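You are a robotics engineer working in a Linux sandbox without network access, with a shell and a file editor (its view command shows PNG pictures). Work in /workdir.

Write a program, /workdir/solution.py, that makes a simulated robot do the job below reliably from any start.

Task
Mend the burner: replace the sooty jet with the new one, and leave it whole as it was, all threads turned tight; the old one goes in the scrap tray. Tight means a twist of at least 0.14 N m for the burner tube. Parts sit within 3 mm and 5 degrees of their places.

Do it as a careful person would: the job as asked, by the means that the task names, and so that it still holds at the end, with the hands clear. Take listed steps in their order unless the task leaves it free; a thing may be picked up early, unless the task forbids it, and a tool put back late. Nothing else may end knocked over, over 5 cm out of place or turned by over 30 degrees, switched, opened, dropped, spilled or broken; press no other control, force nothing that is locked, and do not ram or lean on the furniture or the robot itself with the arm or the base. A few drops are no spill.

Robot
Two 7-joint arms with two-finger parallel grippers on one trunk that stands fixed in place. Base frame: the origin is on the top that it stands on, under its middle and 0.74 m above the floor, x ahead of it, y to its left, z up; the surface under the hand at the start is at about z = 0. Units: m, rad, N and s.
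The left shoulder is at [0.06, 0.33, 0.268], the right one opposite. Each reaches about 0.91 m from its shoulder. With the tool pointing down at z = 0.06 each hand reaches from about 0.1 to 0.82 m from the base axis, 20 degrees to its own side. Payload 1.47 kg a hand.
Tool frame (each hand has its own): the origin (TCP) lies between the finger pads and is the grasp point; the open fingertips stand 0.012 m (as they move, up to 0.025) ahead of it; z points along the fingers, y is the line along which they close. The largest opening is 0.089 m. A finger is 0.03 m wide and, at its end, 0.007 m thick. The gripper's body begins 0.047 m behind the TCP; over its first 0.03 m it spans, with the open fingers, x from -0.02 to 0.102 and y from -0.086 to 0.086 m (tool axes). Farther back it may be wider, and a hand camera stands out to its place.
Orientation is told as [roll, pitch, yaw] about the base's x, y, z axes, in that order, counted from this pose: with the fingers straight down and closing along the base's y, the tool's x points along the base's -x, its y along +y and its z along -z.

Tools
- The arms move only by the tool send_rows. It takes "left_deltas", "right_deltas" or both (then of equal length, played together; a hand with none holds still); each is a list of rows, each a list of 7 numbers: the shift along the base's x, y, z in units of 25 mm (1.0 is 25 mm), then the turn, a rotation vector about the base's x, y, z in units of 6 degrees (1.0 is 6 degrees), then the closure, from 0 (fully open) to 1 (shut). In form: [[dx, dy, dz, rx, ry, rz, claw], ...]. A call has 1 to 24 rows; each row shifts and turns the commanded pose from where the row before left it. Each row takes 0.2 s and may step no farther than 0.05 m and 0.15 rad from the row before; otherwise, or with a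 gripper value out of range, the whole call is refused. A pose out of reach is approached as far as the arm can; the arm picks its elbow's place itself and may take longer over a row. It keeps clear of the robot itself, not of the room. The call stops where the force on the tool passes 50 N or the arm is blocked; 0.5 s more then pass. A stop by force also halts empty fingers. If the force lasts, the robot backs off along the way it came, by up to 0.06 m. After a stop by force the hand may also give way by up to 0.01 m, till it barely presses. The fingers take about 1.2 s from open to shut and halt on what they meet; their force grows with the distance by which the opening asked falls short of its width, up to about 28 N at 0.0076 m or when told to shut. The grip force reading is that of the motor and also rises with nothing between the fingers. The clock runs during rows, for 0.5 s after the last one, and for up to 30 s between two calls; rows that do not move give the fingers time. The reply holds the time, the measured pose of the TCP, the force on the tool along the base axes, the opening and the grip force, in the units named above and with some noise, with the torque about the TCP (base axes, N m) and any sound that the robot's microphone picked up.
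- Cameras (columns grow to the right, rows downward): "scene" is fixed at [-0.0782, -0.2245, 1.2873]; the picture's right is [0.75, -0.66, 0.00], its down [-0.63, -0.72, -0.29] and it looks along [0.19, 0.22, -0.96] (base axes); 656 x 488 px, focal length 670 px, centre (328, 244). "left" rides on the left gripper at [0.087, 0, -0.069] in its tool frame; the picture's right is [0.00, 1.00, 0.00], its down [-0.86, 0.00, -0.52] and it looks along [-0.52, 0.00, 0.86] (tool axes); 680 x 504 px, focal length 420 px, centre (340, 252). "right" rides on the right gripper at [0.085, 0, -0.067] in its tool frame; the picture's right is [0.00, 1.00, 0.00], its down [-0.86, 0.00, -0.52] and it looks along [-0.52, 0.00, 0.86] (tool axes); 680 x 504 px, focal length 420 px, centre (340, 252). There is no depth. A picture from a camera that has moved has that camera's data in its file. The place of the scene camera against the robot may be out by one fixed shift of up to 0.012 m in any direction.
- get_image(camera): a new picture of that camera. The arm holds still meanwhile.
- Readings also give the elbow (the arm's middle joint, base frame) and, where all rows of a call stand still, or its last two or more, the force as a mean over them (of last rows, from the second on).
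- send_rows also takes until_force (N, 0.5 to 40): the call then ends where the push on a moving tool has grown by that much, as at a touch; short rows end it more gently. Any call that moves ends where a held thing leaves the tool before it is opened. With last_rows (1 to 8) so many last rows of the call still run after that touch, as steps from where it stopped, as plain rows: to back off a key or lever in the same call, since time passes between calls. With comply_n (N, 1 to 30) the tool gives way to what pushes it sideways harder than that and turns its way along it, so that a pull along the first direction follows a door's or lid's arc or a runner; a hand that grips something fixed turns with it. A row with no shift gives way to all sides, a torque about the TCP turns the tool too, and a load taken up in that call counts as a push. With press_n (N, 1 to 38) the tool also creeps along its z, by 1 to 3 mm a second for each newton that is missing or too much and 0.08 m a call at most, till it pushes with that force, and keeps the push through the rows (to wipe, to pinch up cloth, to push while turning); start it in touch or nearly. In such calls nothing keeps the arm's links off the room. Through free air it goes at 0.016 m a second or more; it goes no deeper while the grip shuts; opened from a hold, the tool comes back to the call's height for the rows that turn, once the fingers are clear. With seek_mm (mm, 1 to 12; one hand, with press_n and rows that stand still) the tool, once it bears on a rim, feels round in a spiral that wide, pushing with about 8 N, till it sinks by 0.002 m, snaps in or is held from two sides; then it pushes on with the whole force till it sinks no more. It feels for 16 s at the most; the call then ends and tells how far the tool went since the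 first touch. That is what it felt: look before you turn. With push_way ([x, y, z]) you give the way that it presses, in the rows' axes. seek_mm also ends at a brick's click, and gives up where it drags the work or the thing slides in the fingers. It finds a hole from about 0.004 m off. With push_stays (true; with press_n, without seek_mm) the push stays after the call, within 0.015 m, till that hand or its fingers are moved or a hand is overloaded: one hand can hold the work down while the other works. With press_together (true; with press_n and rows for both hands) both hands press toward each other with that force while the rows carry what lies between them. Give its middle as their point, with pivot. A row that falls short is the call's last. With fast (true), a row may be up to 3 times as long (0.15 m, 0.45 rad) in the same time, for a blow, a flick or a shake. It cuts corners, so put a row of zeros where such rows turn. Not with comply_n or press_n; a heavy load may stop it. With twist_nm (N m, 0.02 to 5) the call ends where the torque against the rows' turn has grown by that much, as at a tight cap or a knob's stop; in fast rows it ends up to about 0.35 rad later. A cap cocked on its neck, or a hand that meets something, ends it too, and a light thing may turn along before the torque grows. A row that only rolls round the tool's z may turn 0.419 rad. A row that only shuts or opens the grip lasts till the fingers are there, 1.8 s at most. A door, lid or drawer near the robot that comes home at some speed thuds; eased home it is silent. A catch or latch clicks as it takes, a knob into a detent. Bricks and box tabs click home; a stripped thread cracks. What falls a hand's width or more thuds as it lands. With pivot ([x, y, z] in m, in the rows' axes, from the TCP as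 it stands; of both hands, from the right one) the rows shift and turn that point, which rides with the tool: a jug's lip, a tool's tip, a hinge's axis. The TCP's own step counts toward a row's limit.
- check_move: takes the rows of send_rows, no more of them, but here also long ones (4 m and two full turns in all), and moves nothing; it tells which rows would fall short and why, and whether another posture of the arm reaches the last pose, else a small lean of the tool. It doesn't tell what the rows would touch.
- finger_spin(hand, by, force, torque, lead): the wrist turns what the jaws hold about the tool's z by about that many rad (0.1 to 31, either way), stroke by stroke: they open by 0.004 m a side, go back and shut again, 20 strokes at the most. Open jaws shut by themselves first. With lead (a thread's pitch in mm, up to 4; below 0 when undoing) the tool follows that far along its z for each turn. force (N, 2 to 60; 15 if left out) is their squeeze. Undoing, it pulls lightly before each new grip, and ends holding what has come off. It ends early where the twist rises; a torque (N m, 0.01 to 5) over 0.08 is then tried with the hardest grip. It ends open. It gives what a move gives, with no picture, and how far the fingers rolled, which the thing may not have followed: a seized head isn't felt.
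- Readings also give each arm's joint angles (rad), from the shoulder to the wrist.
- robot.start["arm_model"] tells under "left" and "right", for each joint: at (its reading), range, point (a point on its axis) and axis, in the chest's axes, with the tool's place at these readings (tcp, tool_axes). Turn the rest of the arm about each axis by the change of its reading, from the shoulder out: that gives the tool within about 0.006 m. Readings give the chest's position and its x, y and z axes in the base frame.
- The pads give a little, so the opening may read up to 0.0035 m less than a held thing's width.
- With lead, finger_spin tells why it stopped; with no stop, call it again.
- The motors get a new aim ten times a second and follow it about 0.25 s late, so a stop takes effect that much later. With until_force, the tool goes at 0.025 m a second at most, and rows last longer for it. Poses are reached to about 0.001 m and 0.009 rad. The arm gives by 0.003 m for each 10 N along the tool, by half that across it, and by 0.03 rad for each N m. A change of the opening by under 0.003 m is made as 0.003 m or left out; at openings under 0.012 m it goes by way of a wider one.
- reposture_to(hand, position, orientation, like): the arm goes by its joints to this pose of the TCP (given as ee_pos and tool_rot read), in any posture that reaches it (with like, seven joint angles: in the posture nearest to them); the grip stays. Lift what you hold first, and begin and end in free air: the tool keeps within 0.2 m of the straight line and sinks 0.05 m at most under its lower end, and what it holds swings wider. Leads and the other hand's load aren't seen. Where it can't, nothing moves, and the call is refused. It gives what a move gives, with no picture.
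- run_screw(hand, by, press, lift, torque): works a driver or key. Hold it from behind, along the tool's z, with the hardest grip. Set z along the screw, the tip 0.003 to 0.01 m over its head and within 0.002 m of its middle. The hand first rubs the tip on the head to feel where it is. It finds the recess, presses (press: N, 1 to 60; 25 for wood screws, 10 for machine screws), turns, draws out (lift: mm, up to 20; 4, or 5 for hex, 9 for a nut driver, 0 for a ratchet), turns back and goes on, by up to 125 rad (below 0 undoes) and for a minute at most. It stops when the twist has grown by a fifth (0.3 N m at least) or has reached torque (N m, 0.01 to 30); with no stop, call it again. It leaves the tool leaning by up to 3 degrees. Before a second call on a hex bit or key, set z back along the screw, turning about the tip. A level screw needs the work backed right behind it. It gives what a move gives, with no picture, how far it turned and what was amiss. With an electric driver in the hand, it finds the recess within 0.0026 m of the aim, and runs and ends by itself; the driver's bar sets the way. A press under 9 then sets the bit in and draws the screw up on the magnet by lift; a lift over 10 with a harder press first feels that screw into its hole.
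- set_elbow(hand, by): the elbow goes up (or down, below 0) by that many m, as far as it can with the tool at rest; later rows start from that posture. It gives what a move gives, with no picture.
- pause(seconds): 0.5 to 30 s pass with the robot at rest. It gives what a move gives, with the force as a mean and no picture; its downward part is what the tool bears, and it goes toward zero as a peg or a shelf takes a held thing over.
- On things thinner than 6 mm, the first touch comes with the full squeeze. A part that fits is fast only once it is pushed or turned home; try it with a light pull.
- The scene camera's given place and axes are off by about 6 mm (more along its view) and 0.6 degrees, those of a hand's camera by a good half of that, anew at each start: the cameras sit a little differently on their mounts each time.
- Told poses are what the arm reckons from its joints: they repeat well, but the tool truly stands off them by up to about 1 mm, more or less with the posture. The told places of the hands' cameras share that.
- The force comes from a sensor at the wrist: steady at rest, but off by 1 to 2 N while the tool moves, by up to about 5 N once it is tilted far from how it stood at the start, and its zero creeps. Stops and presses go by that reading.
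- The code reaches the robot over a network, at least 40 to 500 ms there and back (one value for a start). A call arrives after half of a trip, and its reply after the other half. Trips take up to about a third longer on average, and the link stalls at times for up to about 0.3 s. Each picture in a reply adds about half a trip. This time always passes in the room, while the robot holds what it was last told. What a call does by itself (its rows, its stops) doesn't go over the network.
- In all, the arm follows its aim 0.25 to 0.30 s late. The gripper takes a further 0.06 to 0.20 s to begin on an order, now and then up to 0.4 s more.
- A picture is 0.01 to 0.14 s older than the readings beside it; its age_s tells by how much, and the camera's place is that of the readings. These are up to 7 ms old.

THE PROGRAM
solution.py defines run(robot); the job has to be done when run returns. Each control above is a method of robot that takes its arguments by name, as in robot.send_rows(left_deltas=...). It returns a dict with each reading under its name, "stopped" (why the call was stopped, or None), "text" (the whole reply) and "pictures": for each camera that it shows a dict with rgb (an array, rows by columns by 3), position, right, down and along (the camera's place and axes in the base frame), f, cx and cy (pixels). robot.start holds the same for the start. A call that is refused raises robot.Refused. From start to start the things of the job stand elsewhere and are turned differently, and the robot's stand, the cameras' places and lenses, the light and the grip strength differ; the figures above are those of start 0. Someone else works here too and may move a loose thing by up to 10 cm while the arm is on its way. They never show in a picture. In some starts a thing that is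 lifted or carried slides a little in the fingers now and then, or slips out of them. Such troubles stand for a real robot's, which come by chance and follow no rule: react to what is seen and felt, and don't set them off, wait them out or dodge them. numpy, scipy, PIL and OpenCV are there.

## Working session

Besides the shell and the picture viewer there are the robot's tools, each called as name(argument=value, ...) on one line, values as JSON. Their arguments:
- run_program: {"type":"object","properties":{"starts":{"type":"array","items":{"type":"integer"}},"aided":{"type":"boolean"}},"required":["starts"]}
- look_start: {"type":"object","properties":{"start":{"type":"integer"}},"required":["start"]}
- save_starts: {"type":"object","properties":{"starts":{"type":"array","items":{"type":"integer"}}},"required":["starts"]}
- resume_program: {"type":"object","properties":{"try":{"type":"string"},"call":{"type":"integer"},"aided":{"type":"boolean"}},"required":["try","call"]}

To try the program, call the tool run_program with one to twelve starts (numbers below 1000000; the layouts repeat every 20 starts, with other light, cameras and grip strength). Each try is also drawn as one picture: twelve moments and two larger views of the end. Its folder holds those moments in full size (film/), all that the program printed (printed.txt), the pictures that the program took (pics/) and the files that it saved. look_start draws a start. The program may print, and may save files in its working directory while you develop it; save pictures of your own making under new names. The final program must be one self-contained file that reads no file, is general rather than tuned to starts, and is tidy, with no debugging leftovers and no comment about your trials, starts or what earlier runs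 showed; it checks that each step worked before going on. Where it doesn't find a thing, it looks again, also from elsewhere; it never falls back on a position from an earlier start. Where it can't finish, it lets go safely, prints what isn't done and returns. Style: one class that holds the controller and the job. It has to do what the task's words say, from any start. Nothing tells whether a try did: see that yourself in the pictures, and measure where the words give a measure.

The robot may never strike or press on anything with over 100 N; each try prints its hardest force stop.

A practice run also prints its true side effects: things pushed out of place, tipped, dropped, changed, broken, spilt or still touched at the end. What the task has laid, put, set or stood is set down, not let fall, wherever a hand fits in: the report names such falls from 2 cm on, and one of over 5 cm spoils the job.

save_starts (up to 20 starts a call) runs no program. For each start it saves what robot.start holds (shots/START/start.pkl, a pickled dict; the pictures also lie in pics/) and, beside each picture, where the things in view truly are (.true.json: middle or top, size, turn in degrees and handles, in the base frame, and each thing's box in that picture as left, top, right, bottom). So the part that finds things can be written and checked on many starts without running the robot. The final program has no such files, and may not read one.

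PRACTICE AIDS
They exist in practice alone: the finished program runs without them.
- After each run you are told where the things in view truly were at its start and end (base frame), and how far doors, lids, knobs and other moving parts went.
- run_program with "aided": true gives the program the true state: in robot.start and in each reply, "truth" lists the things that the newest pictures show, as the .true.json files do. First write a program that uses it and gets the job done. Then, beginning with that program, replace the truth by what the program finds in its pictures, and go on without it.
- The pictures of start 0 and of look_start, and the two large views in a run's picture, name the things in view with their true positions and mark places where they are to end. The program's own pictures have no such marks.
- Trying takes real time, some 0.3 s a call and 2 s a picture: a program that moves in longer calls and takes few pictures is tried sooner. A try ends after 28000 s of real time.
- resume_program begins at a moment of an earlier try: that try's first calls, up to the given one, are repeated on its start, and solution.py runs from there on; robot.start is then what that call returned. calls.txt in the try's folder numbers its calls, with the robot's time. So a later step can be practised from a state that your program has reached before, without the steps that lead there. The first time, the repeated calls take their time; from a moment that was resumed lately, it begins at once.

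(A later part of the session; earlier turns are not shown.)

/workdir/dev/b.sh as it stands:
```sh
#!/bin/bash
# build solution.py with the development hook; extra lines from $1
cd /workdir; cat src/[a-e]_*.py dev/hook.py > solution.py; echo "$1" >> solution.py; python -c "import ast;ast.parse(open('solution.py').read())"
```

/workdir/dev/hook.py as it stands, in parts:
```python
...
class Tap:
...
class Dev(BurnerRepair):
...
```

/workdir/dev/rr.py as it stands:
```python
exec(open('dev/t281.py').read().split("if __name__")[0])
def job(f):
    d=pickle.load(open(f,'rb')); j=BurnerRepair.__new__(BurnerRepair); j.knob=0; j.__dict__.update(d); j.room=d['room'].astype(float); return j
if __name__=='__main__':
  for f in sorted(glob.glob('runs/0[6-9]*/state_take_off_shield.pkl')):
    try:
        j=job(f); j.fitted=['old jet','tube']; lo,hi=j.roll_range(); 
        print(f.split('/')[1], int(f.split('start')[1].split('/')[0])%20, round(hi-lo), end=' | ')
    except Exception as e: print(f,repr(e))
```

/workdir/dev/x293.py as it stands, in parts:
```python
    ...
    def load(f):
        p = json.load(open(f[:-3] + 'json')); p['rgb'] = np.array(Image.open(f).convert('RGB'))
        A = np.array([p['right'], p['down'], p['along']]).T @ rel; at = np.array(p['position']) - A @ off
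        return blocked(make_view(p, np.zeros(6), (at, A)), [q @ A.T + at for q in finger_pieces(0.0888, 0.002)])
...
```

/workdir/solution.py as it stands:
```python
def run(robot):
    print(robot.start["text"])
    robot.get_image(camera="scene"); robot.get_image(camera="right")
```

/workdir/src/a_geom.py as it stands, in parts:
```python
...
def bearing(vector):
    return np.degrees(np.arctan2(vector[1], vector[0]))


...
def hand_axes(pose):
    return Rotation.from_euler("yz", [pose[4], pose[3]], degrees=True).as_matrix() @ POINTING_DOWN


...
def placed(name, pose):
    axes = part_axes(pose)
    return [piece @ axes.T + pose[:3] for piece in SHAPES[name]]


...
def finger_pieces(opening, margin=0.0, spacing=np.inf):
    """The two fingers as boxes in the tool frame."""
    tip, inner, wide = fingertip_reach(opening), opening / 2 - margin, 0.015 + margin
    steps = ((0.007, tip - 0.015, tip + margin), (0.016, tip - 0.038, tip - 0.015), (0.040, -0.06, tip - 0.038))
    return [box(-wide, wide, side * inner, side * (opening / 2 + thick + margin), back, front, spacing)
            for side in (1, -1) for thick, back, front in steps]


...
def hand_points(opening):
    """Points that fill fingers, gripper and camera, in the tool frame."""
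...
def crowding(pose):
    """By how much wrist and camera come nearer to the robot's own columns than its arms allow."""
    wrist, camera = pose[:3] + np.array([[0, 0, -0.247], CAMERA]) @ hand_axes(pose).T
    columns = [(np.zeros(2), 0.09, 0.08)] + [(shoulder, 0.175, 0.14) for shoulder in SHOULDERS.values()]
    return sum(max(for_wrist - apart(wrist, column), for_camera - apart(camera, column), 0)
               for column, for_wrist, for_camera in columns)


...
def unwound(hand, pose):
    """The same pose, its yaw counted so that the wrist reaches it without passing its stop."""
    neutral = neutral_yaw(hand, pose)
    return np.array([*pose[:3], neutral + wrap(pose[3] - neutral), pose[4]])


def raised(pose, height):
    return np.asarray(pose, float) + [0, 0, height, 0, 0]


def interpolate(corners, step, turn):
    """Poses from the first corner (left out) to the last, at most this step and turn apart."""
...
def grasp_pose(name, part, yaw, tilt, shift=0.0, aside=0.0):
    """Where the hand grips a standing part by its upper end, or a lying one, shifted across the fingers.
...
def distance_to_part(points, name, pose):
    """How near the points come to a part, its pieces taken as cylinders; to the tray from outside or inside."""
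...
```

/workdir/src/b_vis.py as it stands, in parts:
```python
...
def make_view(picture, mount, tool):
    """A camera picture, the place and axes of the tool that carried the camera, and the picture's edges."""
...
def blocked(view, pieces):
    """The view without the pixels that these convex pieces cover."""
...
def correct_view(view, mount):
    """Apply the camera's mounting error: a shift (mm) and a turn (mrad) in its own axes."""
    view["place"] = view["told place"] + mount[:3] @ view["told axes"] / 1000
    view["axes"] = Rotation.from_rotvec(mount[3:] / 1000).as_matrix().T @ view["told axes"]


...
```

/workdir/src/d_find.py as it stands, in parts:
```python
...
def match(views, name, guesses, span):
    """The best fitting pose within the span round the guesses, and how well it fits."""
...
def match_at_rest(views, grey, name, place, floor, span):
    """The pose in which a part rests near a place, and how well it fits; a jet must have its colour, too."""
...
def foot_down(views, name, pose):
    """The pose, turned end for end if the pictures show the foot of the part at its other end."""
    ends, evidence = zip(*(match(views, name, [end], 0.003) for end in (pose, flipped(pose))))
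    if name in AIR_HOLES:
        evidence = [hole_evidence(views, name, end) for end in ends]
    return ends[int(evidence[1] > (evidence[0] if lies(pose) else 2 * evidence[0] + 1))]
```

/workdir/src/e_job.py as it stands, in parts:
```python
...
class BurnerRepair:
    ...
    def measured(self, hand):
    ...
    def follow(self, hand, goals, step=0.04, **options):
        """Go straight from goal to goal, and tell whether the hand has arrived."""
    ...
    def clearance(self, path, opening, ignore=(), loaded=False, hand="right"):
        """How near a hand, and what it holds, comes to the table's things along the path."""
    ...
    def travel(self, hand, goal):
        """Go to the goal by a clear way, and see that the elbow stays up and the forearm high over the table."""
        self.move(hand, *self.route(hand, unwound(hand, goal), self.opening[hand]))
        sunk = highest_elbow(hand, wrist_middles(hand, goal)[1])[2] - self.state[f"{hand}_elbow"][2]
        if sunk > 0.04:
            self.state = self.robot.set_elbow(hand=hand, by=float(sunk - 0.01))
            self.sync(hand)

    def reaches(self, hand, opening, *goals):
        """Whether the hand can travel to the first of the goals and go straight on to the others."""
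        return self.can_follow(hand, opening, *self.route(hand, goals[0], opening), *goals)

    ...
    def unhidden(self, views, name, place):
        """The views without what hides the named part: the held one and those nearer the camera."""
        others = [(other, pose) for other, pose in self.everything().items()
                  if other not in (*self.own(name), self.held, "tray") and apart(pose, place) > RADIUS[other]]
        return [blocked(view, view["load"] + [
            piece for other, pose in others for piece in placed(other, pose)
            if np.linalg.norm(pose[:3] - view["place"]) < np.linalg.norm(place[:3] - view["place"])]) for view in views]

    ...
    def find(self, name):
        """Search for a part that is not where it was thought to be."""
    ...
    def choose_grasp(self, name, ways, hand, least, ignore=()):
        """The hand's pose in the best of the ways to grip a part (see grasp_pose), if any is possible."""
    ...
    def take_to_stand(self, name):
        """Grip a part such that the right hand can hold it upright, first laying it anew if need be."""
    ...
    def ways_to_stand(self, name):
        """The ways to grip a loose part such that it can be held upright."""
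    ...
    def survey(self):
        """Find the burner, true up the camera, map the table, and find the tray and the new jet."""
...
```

resume_program(try="092_start327", call=221)

```text
start 327: the program ran to its end; ended at 339 s after 2 calls; force stops 1, the hardest at 67 N; side effects: none; picture: runs/093_start327/film.png
truly, at the start (base frame, m): wind shield middle [0.335, 0.145, 0.109], turned -90.0 degrees; new jet middle [0.083, 0.141, 0.006], turned 170.0 degrees; burner tube middle [0.335, 0.145, 0.104], turned -90.0 degrees; scrap tray top [0.265, 0.305, 0.004], turned -90.0 degrees; burner leaflet middle [0.561, 0.114, 0.133], turned -90.0 degrees; bench burner middle [0.335, 0.145, 0.038], turned -90.0 degrees; small gas can middle [0.315, -0.135, 0.07], turned -90.0 degrees; scrap tray middle [0.265, 0.305, 0.009], turned -90.0 degrees
truly, at the end (base frame, m): wind shield middle [0.212, 0.071, 0.051], turned -76.0 degrees; new jet middle [0.335, 0.144, 0.081], turned -90.0 degrees; burner tube middle [0.244, 0.124, 0.016], turned 19.0 degrees; sooty jet middle [0.265, 0.305, 0.019], turned -89.0 degrees; scrap tray top [0.265, 0.305, 0.004], turned -90.0 degrees; bench burner middle [0.335, 0.144, 0.038], turned -90.0 degrees; small gas can middle [0.315, -0.135, 0.07], turned -90.0 degrees; burner leaflet middle [0.561, 0.114, 0.133], turned -90.0 degrees; scrap tray middle [0.265, 0.305, 0.009], turned -90.0 degrees
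time_s: 338.8
left_ee_pos: [0.2508, 0.5798, 0.3294]
left_tool_rot: [-0.003, -0.007, -2.218]
left_wrist_force: [-0.5, 0.1, 0.2]
left_ft_torque: [-0.01, -0.09, 0.0]
left_opening: 0.0883
left_grip_force: 0.1
left_joint angles: [-0.377, -0.613, -0.389, 2.25, -0.223, 1.478, 0.244]
left_elbow: [-0.0671, 0.3009, 0.536]
right_ee_pos: [0.306, 0.0445, 0.2772]
right_tool_rot: [-0.01, -0.004, -2.148]
right_wrist_force: [0.3, 0.4, 0.2]
right_ft_torque: [-0.07, 0.04, 0.01]
right_opening: 0.0456
right_grip_force: 0.0
right_joint angles: [1.168, -0.098, -0.176, 2.005, -0.007, 1.236, 0.002]
right_elbow: [0.0771, -0.3131, 0.565]
right joints allow a turn about the tool's z of: [2.967, -2.967]
chest position: [0.0001, 0.0, 0.268]
chest axes: [[1.0, 0.0, 0.0], [0.0, 1.0, 0.0], [0.0, 0.0, 1.0]]
stops so far: 1, the hardest at 67 N
```

```bash
cd /workdir; cat > dev/x327.py <<'EOF'
import glob, json, os
def prepare(robot):
    tap = Tap(robot); job = tap.job = Dev(tap)
    if os.path.exists('/tmp/s327.pkl'):
        job.__dict__.update(pickle.load(open('/tmp/s327.pkl', 'rb'))); return tap, job
    c = robot.get_image(camera='right')['pictures']['right']; pose, axes = job.measured('right')
    A = np.array([c['right'], c['down'], c['along']]) @ axes; off = (np.array(c['position']) - pose[:3]) @ axes
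    V = []
    for f in sorted(glob.glob('/workdir/runs/092_start327/pics/*_right.json'))[1:]:
        c = json.load(open(f)); c['rgb'] = cv2.imread(f[:-4] + 'png')[..., ::-1]
        ax = np.array([c['right'], c['down'], c['along']]).T @ A; p = np.array(c['position']) - ax @ off
        v = make_view(c, np.zeros(6), (p, ax)); v['load'] = []; v['n'] = int(os.path.basename(f)[:3])
        V.append(blocked(v, [q @ ax.T + p for q in finger_pieces(0.0888, 0.002)]))
    job.look_over_table = lambda: V[:8]; job.look_at = lambda *a: V[8:10]; job.move = job.park = lambda *a: None
    job.survey()
    for k in ('look_over_table', 'look_at', 'move', 'park'): del job.__dict__[k]
    job.fitted = ['new jet']; del job.parts['new jet']
    job.parts['old jet'] = np.array([.265, .305, .019, 0, 90]); job.parts['shield'] = np.array([.212, .071, .051, 0, 90])
    near = [v for v in V if 140 < v['n'] < 170 and np.linalg.norm(v['place'] - [.244, .124, .016]) < 0.33]
    for v in near: correct_view(v, job.mount)
    near = job.unhidden(near, 'tube', np.array([.244, .124, .016]))
    pose, q = match_at_rest(near, job.grey, 'tube', np.array([.244, .124, .016]), 0.0, 0.008)
    job.parts['tube'] = foot_down(near, 'tube', pose); print(job.parts['tube'] * [1e3, 1e3, 1e3, 1, 1], q, [v['n'] for v in near])
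    job.kept_free = np.vstack(placed('burner', job.parts['burner']))
    pickle.dump({k: v for k, v in job.__dict__.items() if k not in ('robot', 'state', 'aim', 'aim_axes')}, open('/tmp/s327.pkl', 'wb'))
    return tap, job
def run(robot):
    tap, job = prepare(robot)
    try: experiment(robot, tap, job)
    except BaseException: print(traceback.format_exc()[-700:])
    open('log.txt', 'w').write('\n'.join(tap.log) + '\n')
EOF
cat > dev/x327a.py <<'EOF'
def experiment(robot, tap, job):
    g = job.choose_grasp('tube', job.ways_to_stand('tube'), 'right', 0.002); K = [1e3, 1e3, 1e3, 1, 1]
    print('from', job.aim['right'] * K, 'grasp', g * K, crowding(g))
    job.opening['right'] = 0.046
    route = job.route('right', raised(g, 0.048), 0.046)
    for r in route: print(r * K)
    path = interpolate([job.aim['right'], *route], 0.04, 7.5)
    for k in range(0, len(path), 2):
        ok = job.follow('right', path[k:k + 2], step=0.041)
        if not ok: print('stop at', k, path[k] * K, job.state['text'][:1500]); break
    robot.get_image(camera='scene'); robot.get_image(camera='right'); robot.get_image(camera='left')
EOF
rm -f /tmp/s327.pkl; dev/b.sh "$(cat dev/x327.py dev/x327a.py)"
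```

```text
(no output)
```

resume_program(try="092_start327", call=221)

```text
start 327: the program ran to its end; ended at 339 s after 1 calls; force stops 0; side effects: none; picture: runs/094_start327/film.png
truly, at the start (base frame, m): wind shield middle [0.335, 0.145, 0.109], turned -90.0 degrees; new jet middle [0.083, 0.141, 0.006], turned 170.0 degrees; burner tube middle [0.335, 0.145, 0.104], turned -90.0 degrees; scrap tray top [0.265, 0.305, 0.004], turned -90.0 degrees; burner leaflet middle [0.561, 0.114, 0.133], turned -90.0 degrees; bench burner middle [0.335, 0.145, 0.038], turned -90.0 degrees; small gas can middle [0.315, -0.135, 0.07], turned -90.0 degrees; scrap tray middle [0.265, 0.305, 0.009], turned -90.0 degrees
truly, at the end (base frame, m): wind shield middle [0.212, 0.071, 0.051], turned -76.0 degrees; new jet middle [0.335, 0.144, 0.081], turned -90.0 degrees; burner tube middle [0.244, 0.124, 0.016], turned 19.0 degrees; sooty jet middle [0.265, 0.305, 0.019], turned -89.0 degrees; scrap tray top [0.265, 0.305, 0.004], turned -90.0 degrees; bench burner middle [0.335, 0.144, 0.038], turned -90.0 degrees; small gas can middle [0.315, -0.135, 0.07], turned -90.0 degrees; burner leaflet middle [0.561, 0.114, 0.133], turned -90.0 degrees; scrap tray middle [0.265, 0.305, 0.009], turned -90.0 degrees
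[231.6 126.8  36.1 313.8  36. ] 0.24412017696492624 [147, 151, 159, 165]
Traceback (most recent call last):
  File "solution.py", line 2062, in run
    try: experiment(robot, tap, job)
         ~~~~~~~~~~^^^^^^^^^^^^^^^^^
  File "solution.py", line 2067, in experiment
    print('from', job.aim['right'] * K, 'grasp', g * K, crowding(g))
                                                 ~~^~~
TypeError: can't multiply sequence by non-int of type 'NoneType'
```

```bash
cd /workdir; ls runs/092_start327/pics | grep right.png | tr '\n' ' '; python - <<'EOF'
import glob,json,cv2,numpy as np,os
out=[]
for f in sorted(glob.glob('runs/092_start327/pics/*_right.json')):
    n=int(os.path.basename(f)[:3]); c=json.load(open(f)); d=np.array([.24,.11,0.016])-c['position']; z=d@c['along']
    if n<110 or not 0.05<z<0.36: continue
    u,v=c['cx']+c['f']*(d@c['right'])/z, c['cy']+c['f']*(d@c['down'])/z
    if not(0<u<680 and 0<v<504): continue
    im=cv2.resize(cv2.imread(f[:-4]+'png'),(306,227),interpolation=3); cv2.putText(im,f"{n} {np.round(np.array(c['position'])*1000).astype(int)}",(2,14),0,.5,(0,255,255),1); out.append(im)
out+= [out[0]*0]*(-len(out)%5)
cv2.imwrite('pics/x.png',np.vstack([np.hstack(out[i:i+5]) for i in range(0,len(out),5)]))
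EOF
```

```text
000_right.png 006_right.png 008_right.png 011_right.png 013_right.png 016_right.png 018_right.png 021_right.png 023_right.png 027_right.png 032_right.png 037_right.png 042_right.png 048_right.png 059_right.png 065_right.png 077_right.png 088_right.png 098_right.png 109_right.png 128_right.png 130_right.png 132_right.png 135_right.png 137_right.png 139_right.png 141_right.png 143_right.png 147_right.png 151_right.png 159_right.png 165_right.png 177_right.png 181_right.png 189_right.png 192_right.png 208_right.png 213_right.png 222_right.png 237_right.png 247_right.png 299_right.png 304_right.png 306_right.png 308_right.png 310_right.png 312_right.png 314_right.png 316_right.png 319_right.png 322_right.png 326_right.png 336_right.png 340_right.png 342_right.png 344_right.png 346_right.png 349_right.png 351_right.png 353_right.png 355_right.png 359_right.png 362_right.png 367_right.png 379_right.png 383_right.png 
```

View /workdir/pics/x.png

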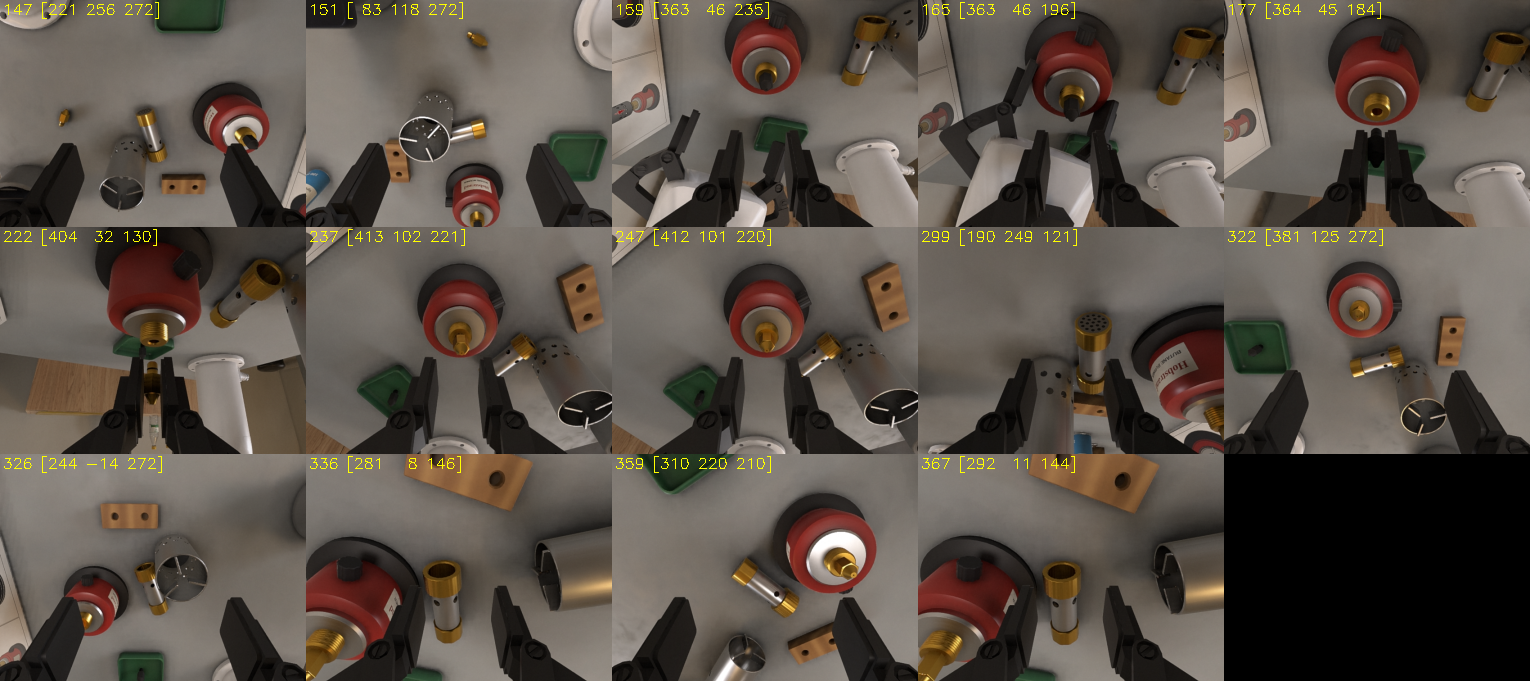

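```bash
cd /workdir; python - <<'EOF'
import pickle,numpy as np
d=pickle.load(open('/tmp/s327.pkl','rb')); d['parts']['tube']=np.array([.244,.124,.0155,109,0]); print({k:v for k,v in d['parts'].items()},d['mount']); pickle.dump(d,open('/tmp/s327.pkl','wb'))
EOF
cat > dev/x327a.py <<'EOF'
def experiment(robot, tap, job):
    K = [1e3, 1e3, 1e3, 1, 1]
    g = job.choose_grasp('tube', job.ways_to_stand('tube'), 'right', 0.002)
    print('chosen', g)
    if g is None: g = unwound('right', grasp_pose('tube', job.parts['tube'], *job.ways_to_stand('tube')[0]))
    print('from', job.aim['right'] * K, 'grasp', g * K, crowding(g))
    job.opening['right'] = 0.046
    route = job.route('right', raised(g, 0.048), 0.046)
    for r in route: print(r * K)
    path = interpolate([job.aim['right'], *route], 0.04, 7.5)
    for k in range(0, len(path), 3):
        ok = job.follow('right', path[k:k + 3], step=0.041)
        if not ok: print('stop at', k, path[k] * K, job.state['text'][:1500]); break
    robot.get_image(camera='scene'); robot.get_image(camera='right'); robot.get_image(camera='left')
EOF
dev/b.sh "$(cat dev/x327.py dev/x327a.py)"
```

```text
{'burner': array([3.35605886e-01, 1.45775306e-01, 3.80000000e-02, 0.00000000e+00,
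       9.00000000e+01]), 'tray': array([ 2.64778691e-01,  3.06701277e-01,  9.00000000e-03, -3.18460965e-01,
        9.00000000e+01]), 'old jet': array([2.65e-01, 3.05e-01, 1.90e-02, 0.00e+00, 9.00e+01]), 'shield': array([2.12e-01, 7.10e-02, 5.10e-02, 0.00e+00, 9.00e+01]), 'tube': array([2.44e-01, 1.24e-01, 1.55e-02, 1.09e+02, 0.00e+00])} [ 0.62331389  2.83909009 -4.10796385 -3.21932081 -1.61655176 -4.40891719]
```

resume_program(try="092_start327", call=221)

```text
start 327: the program ran to its end; ended at 347 s after 11 calls; force stops 0; side effects: none; picture: runs/095_start327/film.png
truly, at the start (base frame, m): wind shield middle [0.335, 0.145, 0.109], turned -90.0 degrees; new jet middle [0.083, 0.141, 0.006], turned 170.0 degrees; burner tube middle [0.335, 0.145, 0.104], turned -90.0 degrees; scrap tray top [0.265, 0.305, 0.004], turned -90.0 degrees; burner leaflet middle [0.561, 0.114, 0.133], turned -90.0 degrees; bench burner middle [0.335, 0.145, 0.038], turned -90.0 degrees; small gas can middle [0.315, -0.135, 0.07], turned -90.0 degrees; scrap tray middle [0.265, 0.305, 0.009], turned -90.0 degrees
truly, at the end (base frame, m): wind shield middle [0.212, 0.071, 0.051], turned -76.0 degrees; new jet middle [0.335, 0.144, 0.081], turned -90.0 degrees; burner tube middle [0.244, 0.124, 0.016], turned 19.0 degrees; sooty jet middle [0.265, 0.305, 0.019], turned -89.0 degrees; scrap tray top [0.265, 0.305, 0.004], turned -90.0 degrees; bench burner middle [0.335, 0.144, 0.038], turned -90.0 degrees; scrap tray middle [0.265, 0.305, 0.009], turned -90.0 degrees; small gas can middle [0.315, -0.135, 0.07], turned -90.0 degrees; burner leaflet middle [0.561, 0.114, 0.133], turned -90.0 degrees
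chosen None
from [306.   44.5 277.2 236.9  -0.2] grasp [233.3 155.   30.  109.   45. ] 0.05812127376583057
[306.   44.5 277.2 236.9  -0.2]
[306.   44.5 277.2 236.9  -0.2]
[306.   44.5 277.2 236.9  -0.2]
[233.3 155.   98.  109.   45. ]
[233.3 155.   78.  109.   45. ]
[233.3 155.   78.  109.   45. ]
[233.3 155.   78.  109.   45. ]
stop at 15 [244.8 137.6 126.3 129.2  37.9] time_s: 346.6
left_ee_pos: [0.2508, 0.5799, 0.3294]
left_tool_rot: [-0.003, -0.007, -2.218]
left_wrist_force: [-0.5, -0.2, 0.4]
left_ft_torque: [0.03, -0.08, 0.01]
left_opening: 0.0883
left_grip_force: 0.1
left_joint angles: [-0.377, -0.613, -0.389, 2.25, -0.223, 1.478, 0.244]
left_elbow: [-0.0671, 0.3009, 0.536]
right_ee_pos: [0.2523, 0.1264, 0.1437]
right_tool_rot: [-0.002, 0.583, 2.477]
right_wrist_force: [0.0, -0.2, -0.1]
right_ft_torque: [0.03, 0.0, 0.01]
right_opening: 0.0456
right_grip_force: 0.0
right_joint angles: [1.377, 0.375, 0.019, 1.838, -0.541, 1.274, 2.314]
right_elbow: [0.089, -0.176, 0.5209]
right hand out of reach, approached as far as the arm can: row 1 (row 1: the arm would meet the other arm; short by 0.012 m and 0.122 rad)
right joints allow a turn about the tool's z of: [0.698, -5.585]
chest position: [0.0001, 0.0, 0.268]
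chest axes: [[1.0, 0.0, 0.0], [0.0, 1.0, 0.0], [0.0, 0.0, 1.0]]
stops so far: 1, the hardest at 67 N
```

```bash
cd /workdir; cat runs/095_start327/log.txt | cut -c1-250; ls runs/095_start327/pics
```

```text
   0.0 check: right hand would fall short: row 4, 5, 6 (row 4: the arm would meet the other arm; short by 0.057 m and 0.611 rad; no clear posture reaches the last p
   0.0 check: right hand would fall short: row 3, 4, 5, 6 (row 3: the arm would meet the other arm; short by 0.023 m and 0.244 rad; no clear posture reaches the las
 340.5 r n3 {'fast': True} p=[294.6  62.2 249.4] r=[  -0.6    7.  -143.3] F=[0.1, 0.0, 0.3] Tz=0.03 op=46.1 q=[ 66  -8  -6 124  -4  58  25] el=565 stops so far: 1, the hardest at 67 N
 341.8 r n3 {'fast': True} p=[282.7  79.7 220. ] r=[   0.    14.2 -163.4] F=[0.0, -0.4, 0.1] Tz=0.01 op=45.6 q=[ 65  -6   0 128 -14  49  57] el=565 stops so far: 1, the hardest at 67 N
 343.2 r n3  p=[272.2  96.8 192.6] r=[ -0.4  21.3 176.4] F=[0.2, -0.3, 0.3] Tz=0.02 op=45.6 q=[ 66   0   5 126 -27  51  91] el=561 stops so far: 1, the hardest at 67 N
 344.4 r n3  p=[260.7 115.1 163.9] r=[ -0.4  28.5 156. ] F=[-0.1, -0.2, -0.2] Tz=0.02 op=45.6 q=[ 76  11   1 116 -32  62 119] el=545 stops so far: 1, the hardest at 67 N
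 345.7 r n3  p=[252.4 126.6 143.6] r=[ -0.1  33.4 141.8] F=[-0.1, -0.4, -0.1] Tz=0.02 op=45.6 q=[ 79  22   1 105 -31  73 133] el=521 right hand out of reach, approached as far as the arm can: row 3 (row 3: the arm would meet the other arm; short by 0
 346.6 r n3  p=[252.3 126.4 143.7] r=[ -0.1  33.4 141.9] F=[0.0, -0.2, -0.1] Tz=0.01 op=45.6 q=[ 79  21   1 105 -31  73 133] el=521 right hand out of reach, approached as far as the arm can: row 1 (row 1: the arm would meet the other arm; short by 0.
266_scene.json
266_scene.png
267_right.json
267_right.png
268_left.json
268_left.png
```

```bash
cd /workdir; cat > dev/x327a.py <<'EOF'
def experiment(robot, tap, job):
    K = [1e3, 1e3, 1e3, 1, 1]
    c = robot.get_image(camera='right')['pictures']['right']; pose, axes = job.measured('right')
    A = np.array([c['right'], c['down'], c['along']]) @ axes; off = (np.array(c['position']) - pose[:3]) @ axes
    c = json.load(open('/workdir/runs/092_start327/pics/299_right.json'))
    ax = np.array([c['right'], c['down'], c['along']]).T @ A; p = np.array(c['position']) - ax @ off
    h = unwound('right', np.array([*p, bearing(ax[:, 1]) - 90, np.degrees(np.arctan2(ax[2, 0], -ax[2, 2]))])); print('hover', h * K)
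    job.opening['right'] = 0.046; found = None
    for dyaw, dx, dy in [(0, 0, 0)] + list(itertools.product((0, -2, 2, -4), (0, .002, .004), (0, -.002))):
        g = raised(h, -0.048) + [dx, dy, 0, dyaw, 0]
        if job.reaches('right', 0.046, raised(g, 0.048), g): found = g; print('ok', dyaw, dx, dy, job.clearance([g], 0.046, ('tube',))); break
    if found is None: return
    for r in job.route('right', raised(g, 0.048), 0.046): print(r * K)
    try: job.travel('right', raised(g, 0.048))
    except Setback as e: print(e)
    print(job.state['text'][330:1600])
    robot.get_image(camera='scene'); robot.get_image(camera='right'); robot.get_image(camera='left')
EOF
dev/b.sh "$(cat dev/x327.py dev/x327a.py)"
```

```text
(no output)
```

resume_program(try="092_start327", call=221)

```text
start 327: the program ran to its end; ended at 343 s after 7 calls; force stops 0; side effects: none; picture: runs/096_start327/film.png
truly, at the start (base frame, m): wind shield middle [0.335, 0.145, 0.109], turned -90.0 degrees; new jet middle [0.083, 0.141, 0.006], turned 170.0 degrees; burner tube middle [0.335, 0.145, 0.104], turned -90.0 degrees; scrap tray top [0.265, 0.305, 0.004], turned -90.0 degrees; burner leaflet middle [0.561, 0.114, 0.133], turned -90.0 degrees; bench burner middle [0.335, 0.145, 0.038], turned -90.0 degrees; small gas can middle [0.315, -0.135, 0.07], turned -90.0 degrees; scrap tray middle [0.265, 0.305, 0.009], turned -90.0 degrees
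truly, at the end (base frame, m): wind shield middle [0.212, 0.071, 0.051], turned -76.0 degrees; new jet middle [0.335, 0.144, 0.081], turned -90.0 degrees; burner tube middle [0.244, 0.124, 0.016], turned 19.0 degrees; sooty jet middle [0.265, 0.305, 0.019], turned -89.0 degrees; scrap tray top [0.265, 0.305, 0.004], turned -90.0 degrees; bench burner middle [0.335, 0.144, 0.038], turned -90.0 degrees; scrap tray middle [0.265, 0.305, 0.009], turned -90.0 degrees; small gas can middle [0.315, -0.135, 0.07], turned -90.0 degrees; burner leaflet middle [0.561, 0.114, 0.133], turned -90.0 degrees
hover [216.6 150.5  76.  285.2 -15. ]
ok 0 0 0 0.018382851950997342
[306.   44.5 277.2 236.9  -0.2]
[306.   44.5 277.2 236.9  -0.2]
[306.   44.5 277.2 236.9  -0.2]
[216.6 150.5  96.  285.2 -15. ]
[216.6 150.5  76.  285.2 -15. ]
[216.6 150.5  76.  285.2 -15. ]
[216.6 150.5  76.  285.2 -15. ]
.2163, 0.151, 0.0764]
right_tool_rot: [0.001, -0.262, -1.302]
right_wrist_force: [0.0, 0.5, -0.2]
right_ft_torque: [-0.06, 0.0, 0.01]
right_opening: 0.0456
right_grip_force: 0.0
right_joint angles: [1.377, 0.473, -0.075, 1.834, -0.113, 1.063, -0.468]
right_elbow: [0.0989, -0.1539, 0.505]
right joints allow a turn about the tool's z of: [4.014, -2.793]
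chest position: [0.0001, 0.0, 0.268]
chest axes: [[1.0, 0.0, 0.0], [0.0, 1.0, 0.0], [0.0, 0.0, 1.0]]
stops so far: 1, the hardest at 67 N
```

```bash
cd /workdir; cat runs/096_start327/log.txt | cut -c1-300; ls runs/096_start327/pics
```

```text
 341.8 r n8  p=[216.4 150.   74.9] r=[ -0.4 -14.9 -75. ] F=[0.1, 0.1, -0.1] Tz=-0.01 op=45.6 q=[ 79  27  -4 105  -6  61 -27] el=504 stops so far: 1, the hardest at 67 N
 342.6 r n1  p=[216.3 151.   76.4] r=[  0.1 -15.  -74.6] F=[0.0, 0.5, -0.2] Tz=0.01 op=45.6 q=[ 79  27  -4 105  -6  61 -27] el=505 stops so far: 1, the hardest at 67 N
258_right.json
258_right.png
262_scene.json
262_scene.png
263_right.json
263_right.png
264_left.json
264_left.png
```

```bash
cd /workdir; cat > dev/x327a.py <<'EOF'
def experiment(robot, tap, job):
    K = [1e3, 1e3, 1e3, 1, 1]
    c = robot.get_image(camera='right')['pictures']['right']; pose, axes = job.measured('right')
    A = np.array([c['right'], c['down'], c['along']]) @ axes; off = (np.array(c['position']) - pose[:3]) @ axes
    V = {}
    for n in (128,130,132,135,137,139,141,143,147,151,299,304,306,308,310,312,314,316,319,322,326,336,359,362,367):
        f = f'/workdir/runs/092_start327/pics/{n}_right.json'; c = json.load(open(f)); c['rgb'] = cv2.imread(f[:-4] + 'png')[..., ::-1]
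        ax = np.array([c['right'], c['down'], c['along']]).T @ A; p = np.array(c['position']) - ax @ off
        v = make_view(c, job.mount, (p, ax)); v['load'] = []
        V[n] = blocked(v, [q @ ax.T + p for q in finger_pieces(0.046 if n in (299,336,367) else 0.0888, 0.002)])
    pickle.dump(V, open('/tmp/v327.pkl', 'wb'))
    job.look_over_table = lambda: list(V.values())[:8]; job.look_at = lambda *a: [V[147], V[151]]; job.find_on_burner = lambda n: False
    job.find('tube'); print(job.parts['tube'] * K, job.parts['shield'] * K)
    for k in ('look_over_table', 'look_at', 'find_on_burner'): del job.__dict__[k]
    job.setbacks = 1
    try: job.take_to_stand('tube')
    except Setback as e: print(e)
    print(job.state['text'][330:1600])
    robot.get_image(camera='scene'); robot.get_image(camera='right')
EOF
dev/b.sh "$(cat dev/x327.py dev/x327a.py)"
```

```text
(no output)
```

resume_program(try="092_start327", call=221)

```text
start 327: the program ran to its end; ended at 351 s after 7 calls; force stops 0; side effects: none; picture: runs/097_start327/film.png
truly, at the start (base frame, m): wind shield middle [0.335, 0.145, 0.109], turned -90.0 degrees; new jet middle [0.083, 0.141, 0.006], turned 170.0 degrees; burner tube middle [0.335, 0.145, 0.104], turned -90.0 degrees; scrap tray top [0.265, 0.305, 0.004], turned -90.0 degrees; burner leaflet middle [0.561, 0.114, 0.133], turned -90.0 degrees; bench burner middle [0.335, 0.145, 0.038], turned -90.0 degrees; small gas can middle [0.315, -0.135, 0.07], turned -90.0 degrees; scrap tray middle [0.265, 0.305, 0.009], turned -90.0 degrees
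truly, at the end (base frame, m): wind shield middle [0.212, 0.071, 0.051], turned -76.0 degrees; new jet middle [0.335, 0.144, 0.081], turned -90.0 degrees; burner tube middle [0.244, 0.124, 0.016], turned 19.0 degrees; sooty jet middle [0.265, 0.305, 0.019], turned -89.0 degrees; scrap tray top [0.265, 0.305, 0.004], turned -90.0 degrees; bench burner middle [0.335, 0.144, 0.038], turned -90.0 degrees; scrap tray middle [0.265, 0.305, 0.009], turned -90.0 degrees; small gas can middle [0.315, -0.135, 0.07], turned -90.0 degrees; burner leaflet middle [0.561, 0.114, 0.133], turned -90.0 degrees
[219.9 115.9  15.5 105.3   0. ] [184.6  80.6  51.   19.5  90. ]
the tube is not where it was
107, 0.1504, 0.0756]
right_tool_rot: [-0.007, -0.262, -1.305]
right_wrist_force: [0.0, 0.5, 0.3]
right_ft_torque: [-0.05, -0.01, 0.01]
right_opening: 0.0456
right_grip_force: 0.0
right_joint angles: [1.375, 0.473, -0.066, 1.838, -0.106, 1.066, -0.459]
right_elbow: [0.099, -0.1539, 0.5049]
right joints allow a turn about the tool's z of: [4.014, -2.793]
chest position: [0.0001, 0.0, 0.268]
chest axes: [[1.0, 0.0, 0.0], [0.0, 1.0, 0.0], [0.0, 0.0, 1.0]]
stops so far: 1, the hardest at 67 N
```

```bash
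cd /workdir; cat runs/097_start327/log.txt | cut -c1-330; ls runs/097_start327/pics
```

```text
   0.0 # confirm shield [184.6  80.6  51.    0.   90. ] q=0.57 
   0.0 # likely tube [220. 116.  16. 105.   0.] 0.54; [ 81. 142.  40.   0.  90.] 0.13; [560. 348.  16.  30.   0.] 0.24; [  -7. -145.   16.   73.    0.] 0.22; [293. 306.  16.  89.   0.] 0.31; [293. 304.  19.  89.   0.] 0.31;
   0.0 # find tube [219.9 115.9  15.5 105.3   0. ] q=0.60 
   0.0 check: right hand would fall short: row 4, 5, 6 (row 4: the arm would meet the other arm; short by 0.056 m and 0.646 rad; no clear posture reaches the last p
 350.5 r n9  p=[210.7 150.4  75.6] r=[ -0.4 -15.  -74.8] F=[0.0, 0.5, 0.3] Tz=0.01 op=45.6 q=[ 79  27  -4 105  -6  61 -26] el=505 stops so far: 1, the hardest at 67 N
 350.5 pic 0
 350.5 # confirm tube [222.9 108.3  15.5  93.9   0. ] q=0.16 
258_right.json
258_right.png
262_right.json
262_right.png
263_scene.json
263_scene.png
264_right.json
264_right.png
```

```bash
cd /workdir; cat > dev/t327.py <<'EOF'
import sys,os,json; sys.path.insert(0,"dev")
from rr import *
S=pickle.load(open('/tmp/s327.pkl','rb')); V=pickle.load(open('/tmp/v327.pkl','rb')); v0=V[147]
A=v0['told axes']@v0['tool'][1]; off=(v0['told place']-v0['tool'][0])@v0['tool'][1]; K=[1e3,1e3,1e3,1,1]
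for n in (159,177,181,189,192,208,213,222,237,247,299,322,326):
    f=f'runs/092_start327/pics/{n}_right.json'; c=json.load(open(f)); c['rgb']=cv2.imread(f[:-4]+'png')[...,::-1]
    ax=np.array([c['right'],c['down'],c['along']]).T@A; p=np.array(c['position'])-ax@off
    v=make_view(c,S['mount'],(p,ax)); h=np.array([*p,bearing(ax[:,1])-90,np.degrees(np.arctan2(ax[2,0],-ax[2,2]))])
    t,q=match([v],'tube',[np.array([.232,.12,.0155,a,0]) for a in (95,105,115)],0.024); s,r=match([v],'shield',[np.array([.198,.076,.051,0,90])],0.024)
    P=hand_points(0.028)@hand_axes(h).T+h[:3]
    print(n,h*K,'tube',t*K,round(q,2),'shield',s[:2]*1e3,round(r,2),'gap',round(1e3*distance_to_part(P,'shield',np.array([.1846,.0806,.051,0,90]))))
EOF
python dev/t327.py; sed -n '150,186p' runs/092_start327/calls.txt | awk '{printf "%s:%s:%s ", $1,$2,substr($4,1,5)} END{print ""}'; cp runs/092_start327/film/08_300s.png pics/a.png; python - <<'EOF'
import cv2,numpy as np
ims=[cv2.imread(f'/workdir/runs/092_start327/film/{n}.png') for n in ('07_242s','08_300s','09_379s','10_467s')]
h,w=ims[0].shape[:2]; print(h,w)
cv2.imwrite('/workdir/pics/x.png',np.hstack([cv2.resize(i[int(h*.2):int(h*.7),int(w*.3):int(w*.65)],None,fx=380/(w*.35),fy=380/(w*.35)) for i in ims]))
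EOF
```

```text
159 [ 337.7  141.8  184.6 -255.1  -12. ] tube [220.  116.4  15.5 104.9   0. ] 0.63 shield [186.9  80.4] 0.47 gap 127
177 [ 338.2  141.6  133.9 -255.   -12. ] tube [220.  116.6  15.5 104.8   0. ] 0.64 shield [213.1  90.1] 0.17 gap 95
181 [ 267.9  302.7   81.9 -239.5  -12.4] tube [208.   96.   15.5  95.    0. ] 0.0 shield [174.  52.] 0.0 gap 116
189 [ 268.1  303.4  103.8 -240.   -12. ] tube [208.   96.   15.5  95.    0. ] 0.0 shield [174.  52.] 0.0 gap 119
192 [  75.1  146.4   64.8 -204.5   -0.2] tube [208.   96.   15.5  95.    0. ] 0.0 shield [174.  52.] 0.0 gap 11
208 [264.4 -66.2  64.  -59.7  -0.1] tube [208.   96.   15.5  95.    0. ] 0.0 shield [174.  52.] 0.0 gap 32
213 [ 247.4  -66.8   65.5 -150.1   54.8] tube [243.7 124.2  15.5 110.5   0. ] 0.65 shield [213.8  71.9] 0.52 gap 74
222 [ 348.2  128.1  123.2 -239.7  -35.2] tube [243.9 125.1  15.5 107.4   0. ] 0.68 shield [174.2  86. ] 0.62 gap 101
237 [ 337.7  146.1  150.6 -209.9    0.1] tube [244.7 124.3  15.5 107.4   0. ] 0.52 shield [213.4  71.2] 0.51 gap 111
247 [ 337.5  145.6  150.5 -210.4    0. ] tube [244.6 123.9  15.5 107.5   0. ] 0.52 shield [214.   70.7] 0.56 gap 110
299 [216.6 150.5  76.  -74.8 -15. ] tube [242.6 122.9  15.5 104.7   0. ] 0.42 shield [215.4  63.4] 0.41 gap 19
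322 [ 307.8  125.4  187.7 -180.    10.1] tube [244.3 124.3  15.5 107.4   0. ] 0.61 shield [213.8  69.7] 0.59 gap 108
326 [ 244.    59.6  188.6 -269.7    9.9] tube [246.4 125.1  15.5 107.2   0. ] 0.47 shield [214.2  69.4] 0.57 gap 65
150:234.9:check 151:236.9:send_ 152:237.8:send_ 153:237.9:get_i 154:238.9:send_ 155:239.8:send_ 156:242.1:send_ 157:243.3:send_ 158:244.4:send_ 159:245.3:send_ 160:245.4:get_i 161:246.6:check 162:249.9:send_ 163:250.0:get_i 164:251.0:send_ 165:251.9:send_ 166:253.6:send_ 167:255.1:send_ 168:257.4:check 169:257.5:check 170:257.7:check 171:263.3:send_ 172:264.3:send_ 173:265.2:send_ 174:267.9:send_ 175:269.2:send_ 176:270.1:send_ 177:270.2:get_i 178:270.7:check 179:271.1:check 180:278.4:send_ 181:279.3:send_ 182:279.4:get_i 183:280.5:send_ 184:282.1:send_ 185:283.6:send_ 186:284.1:check 
400 640
```

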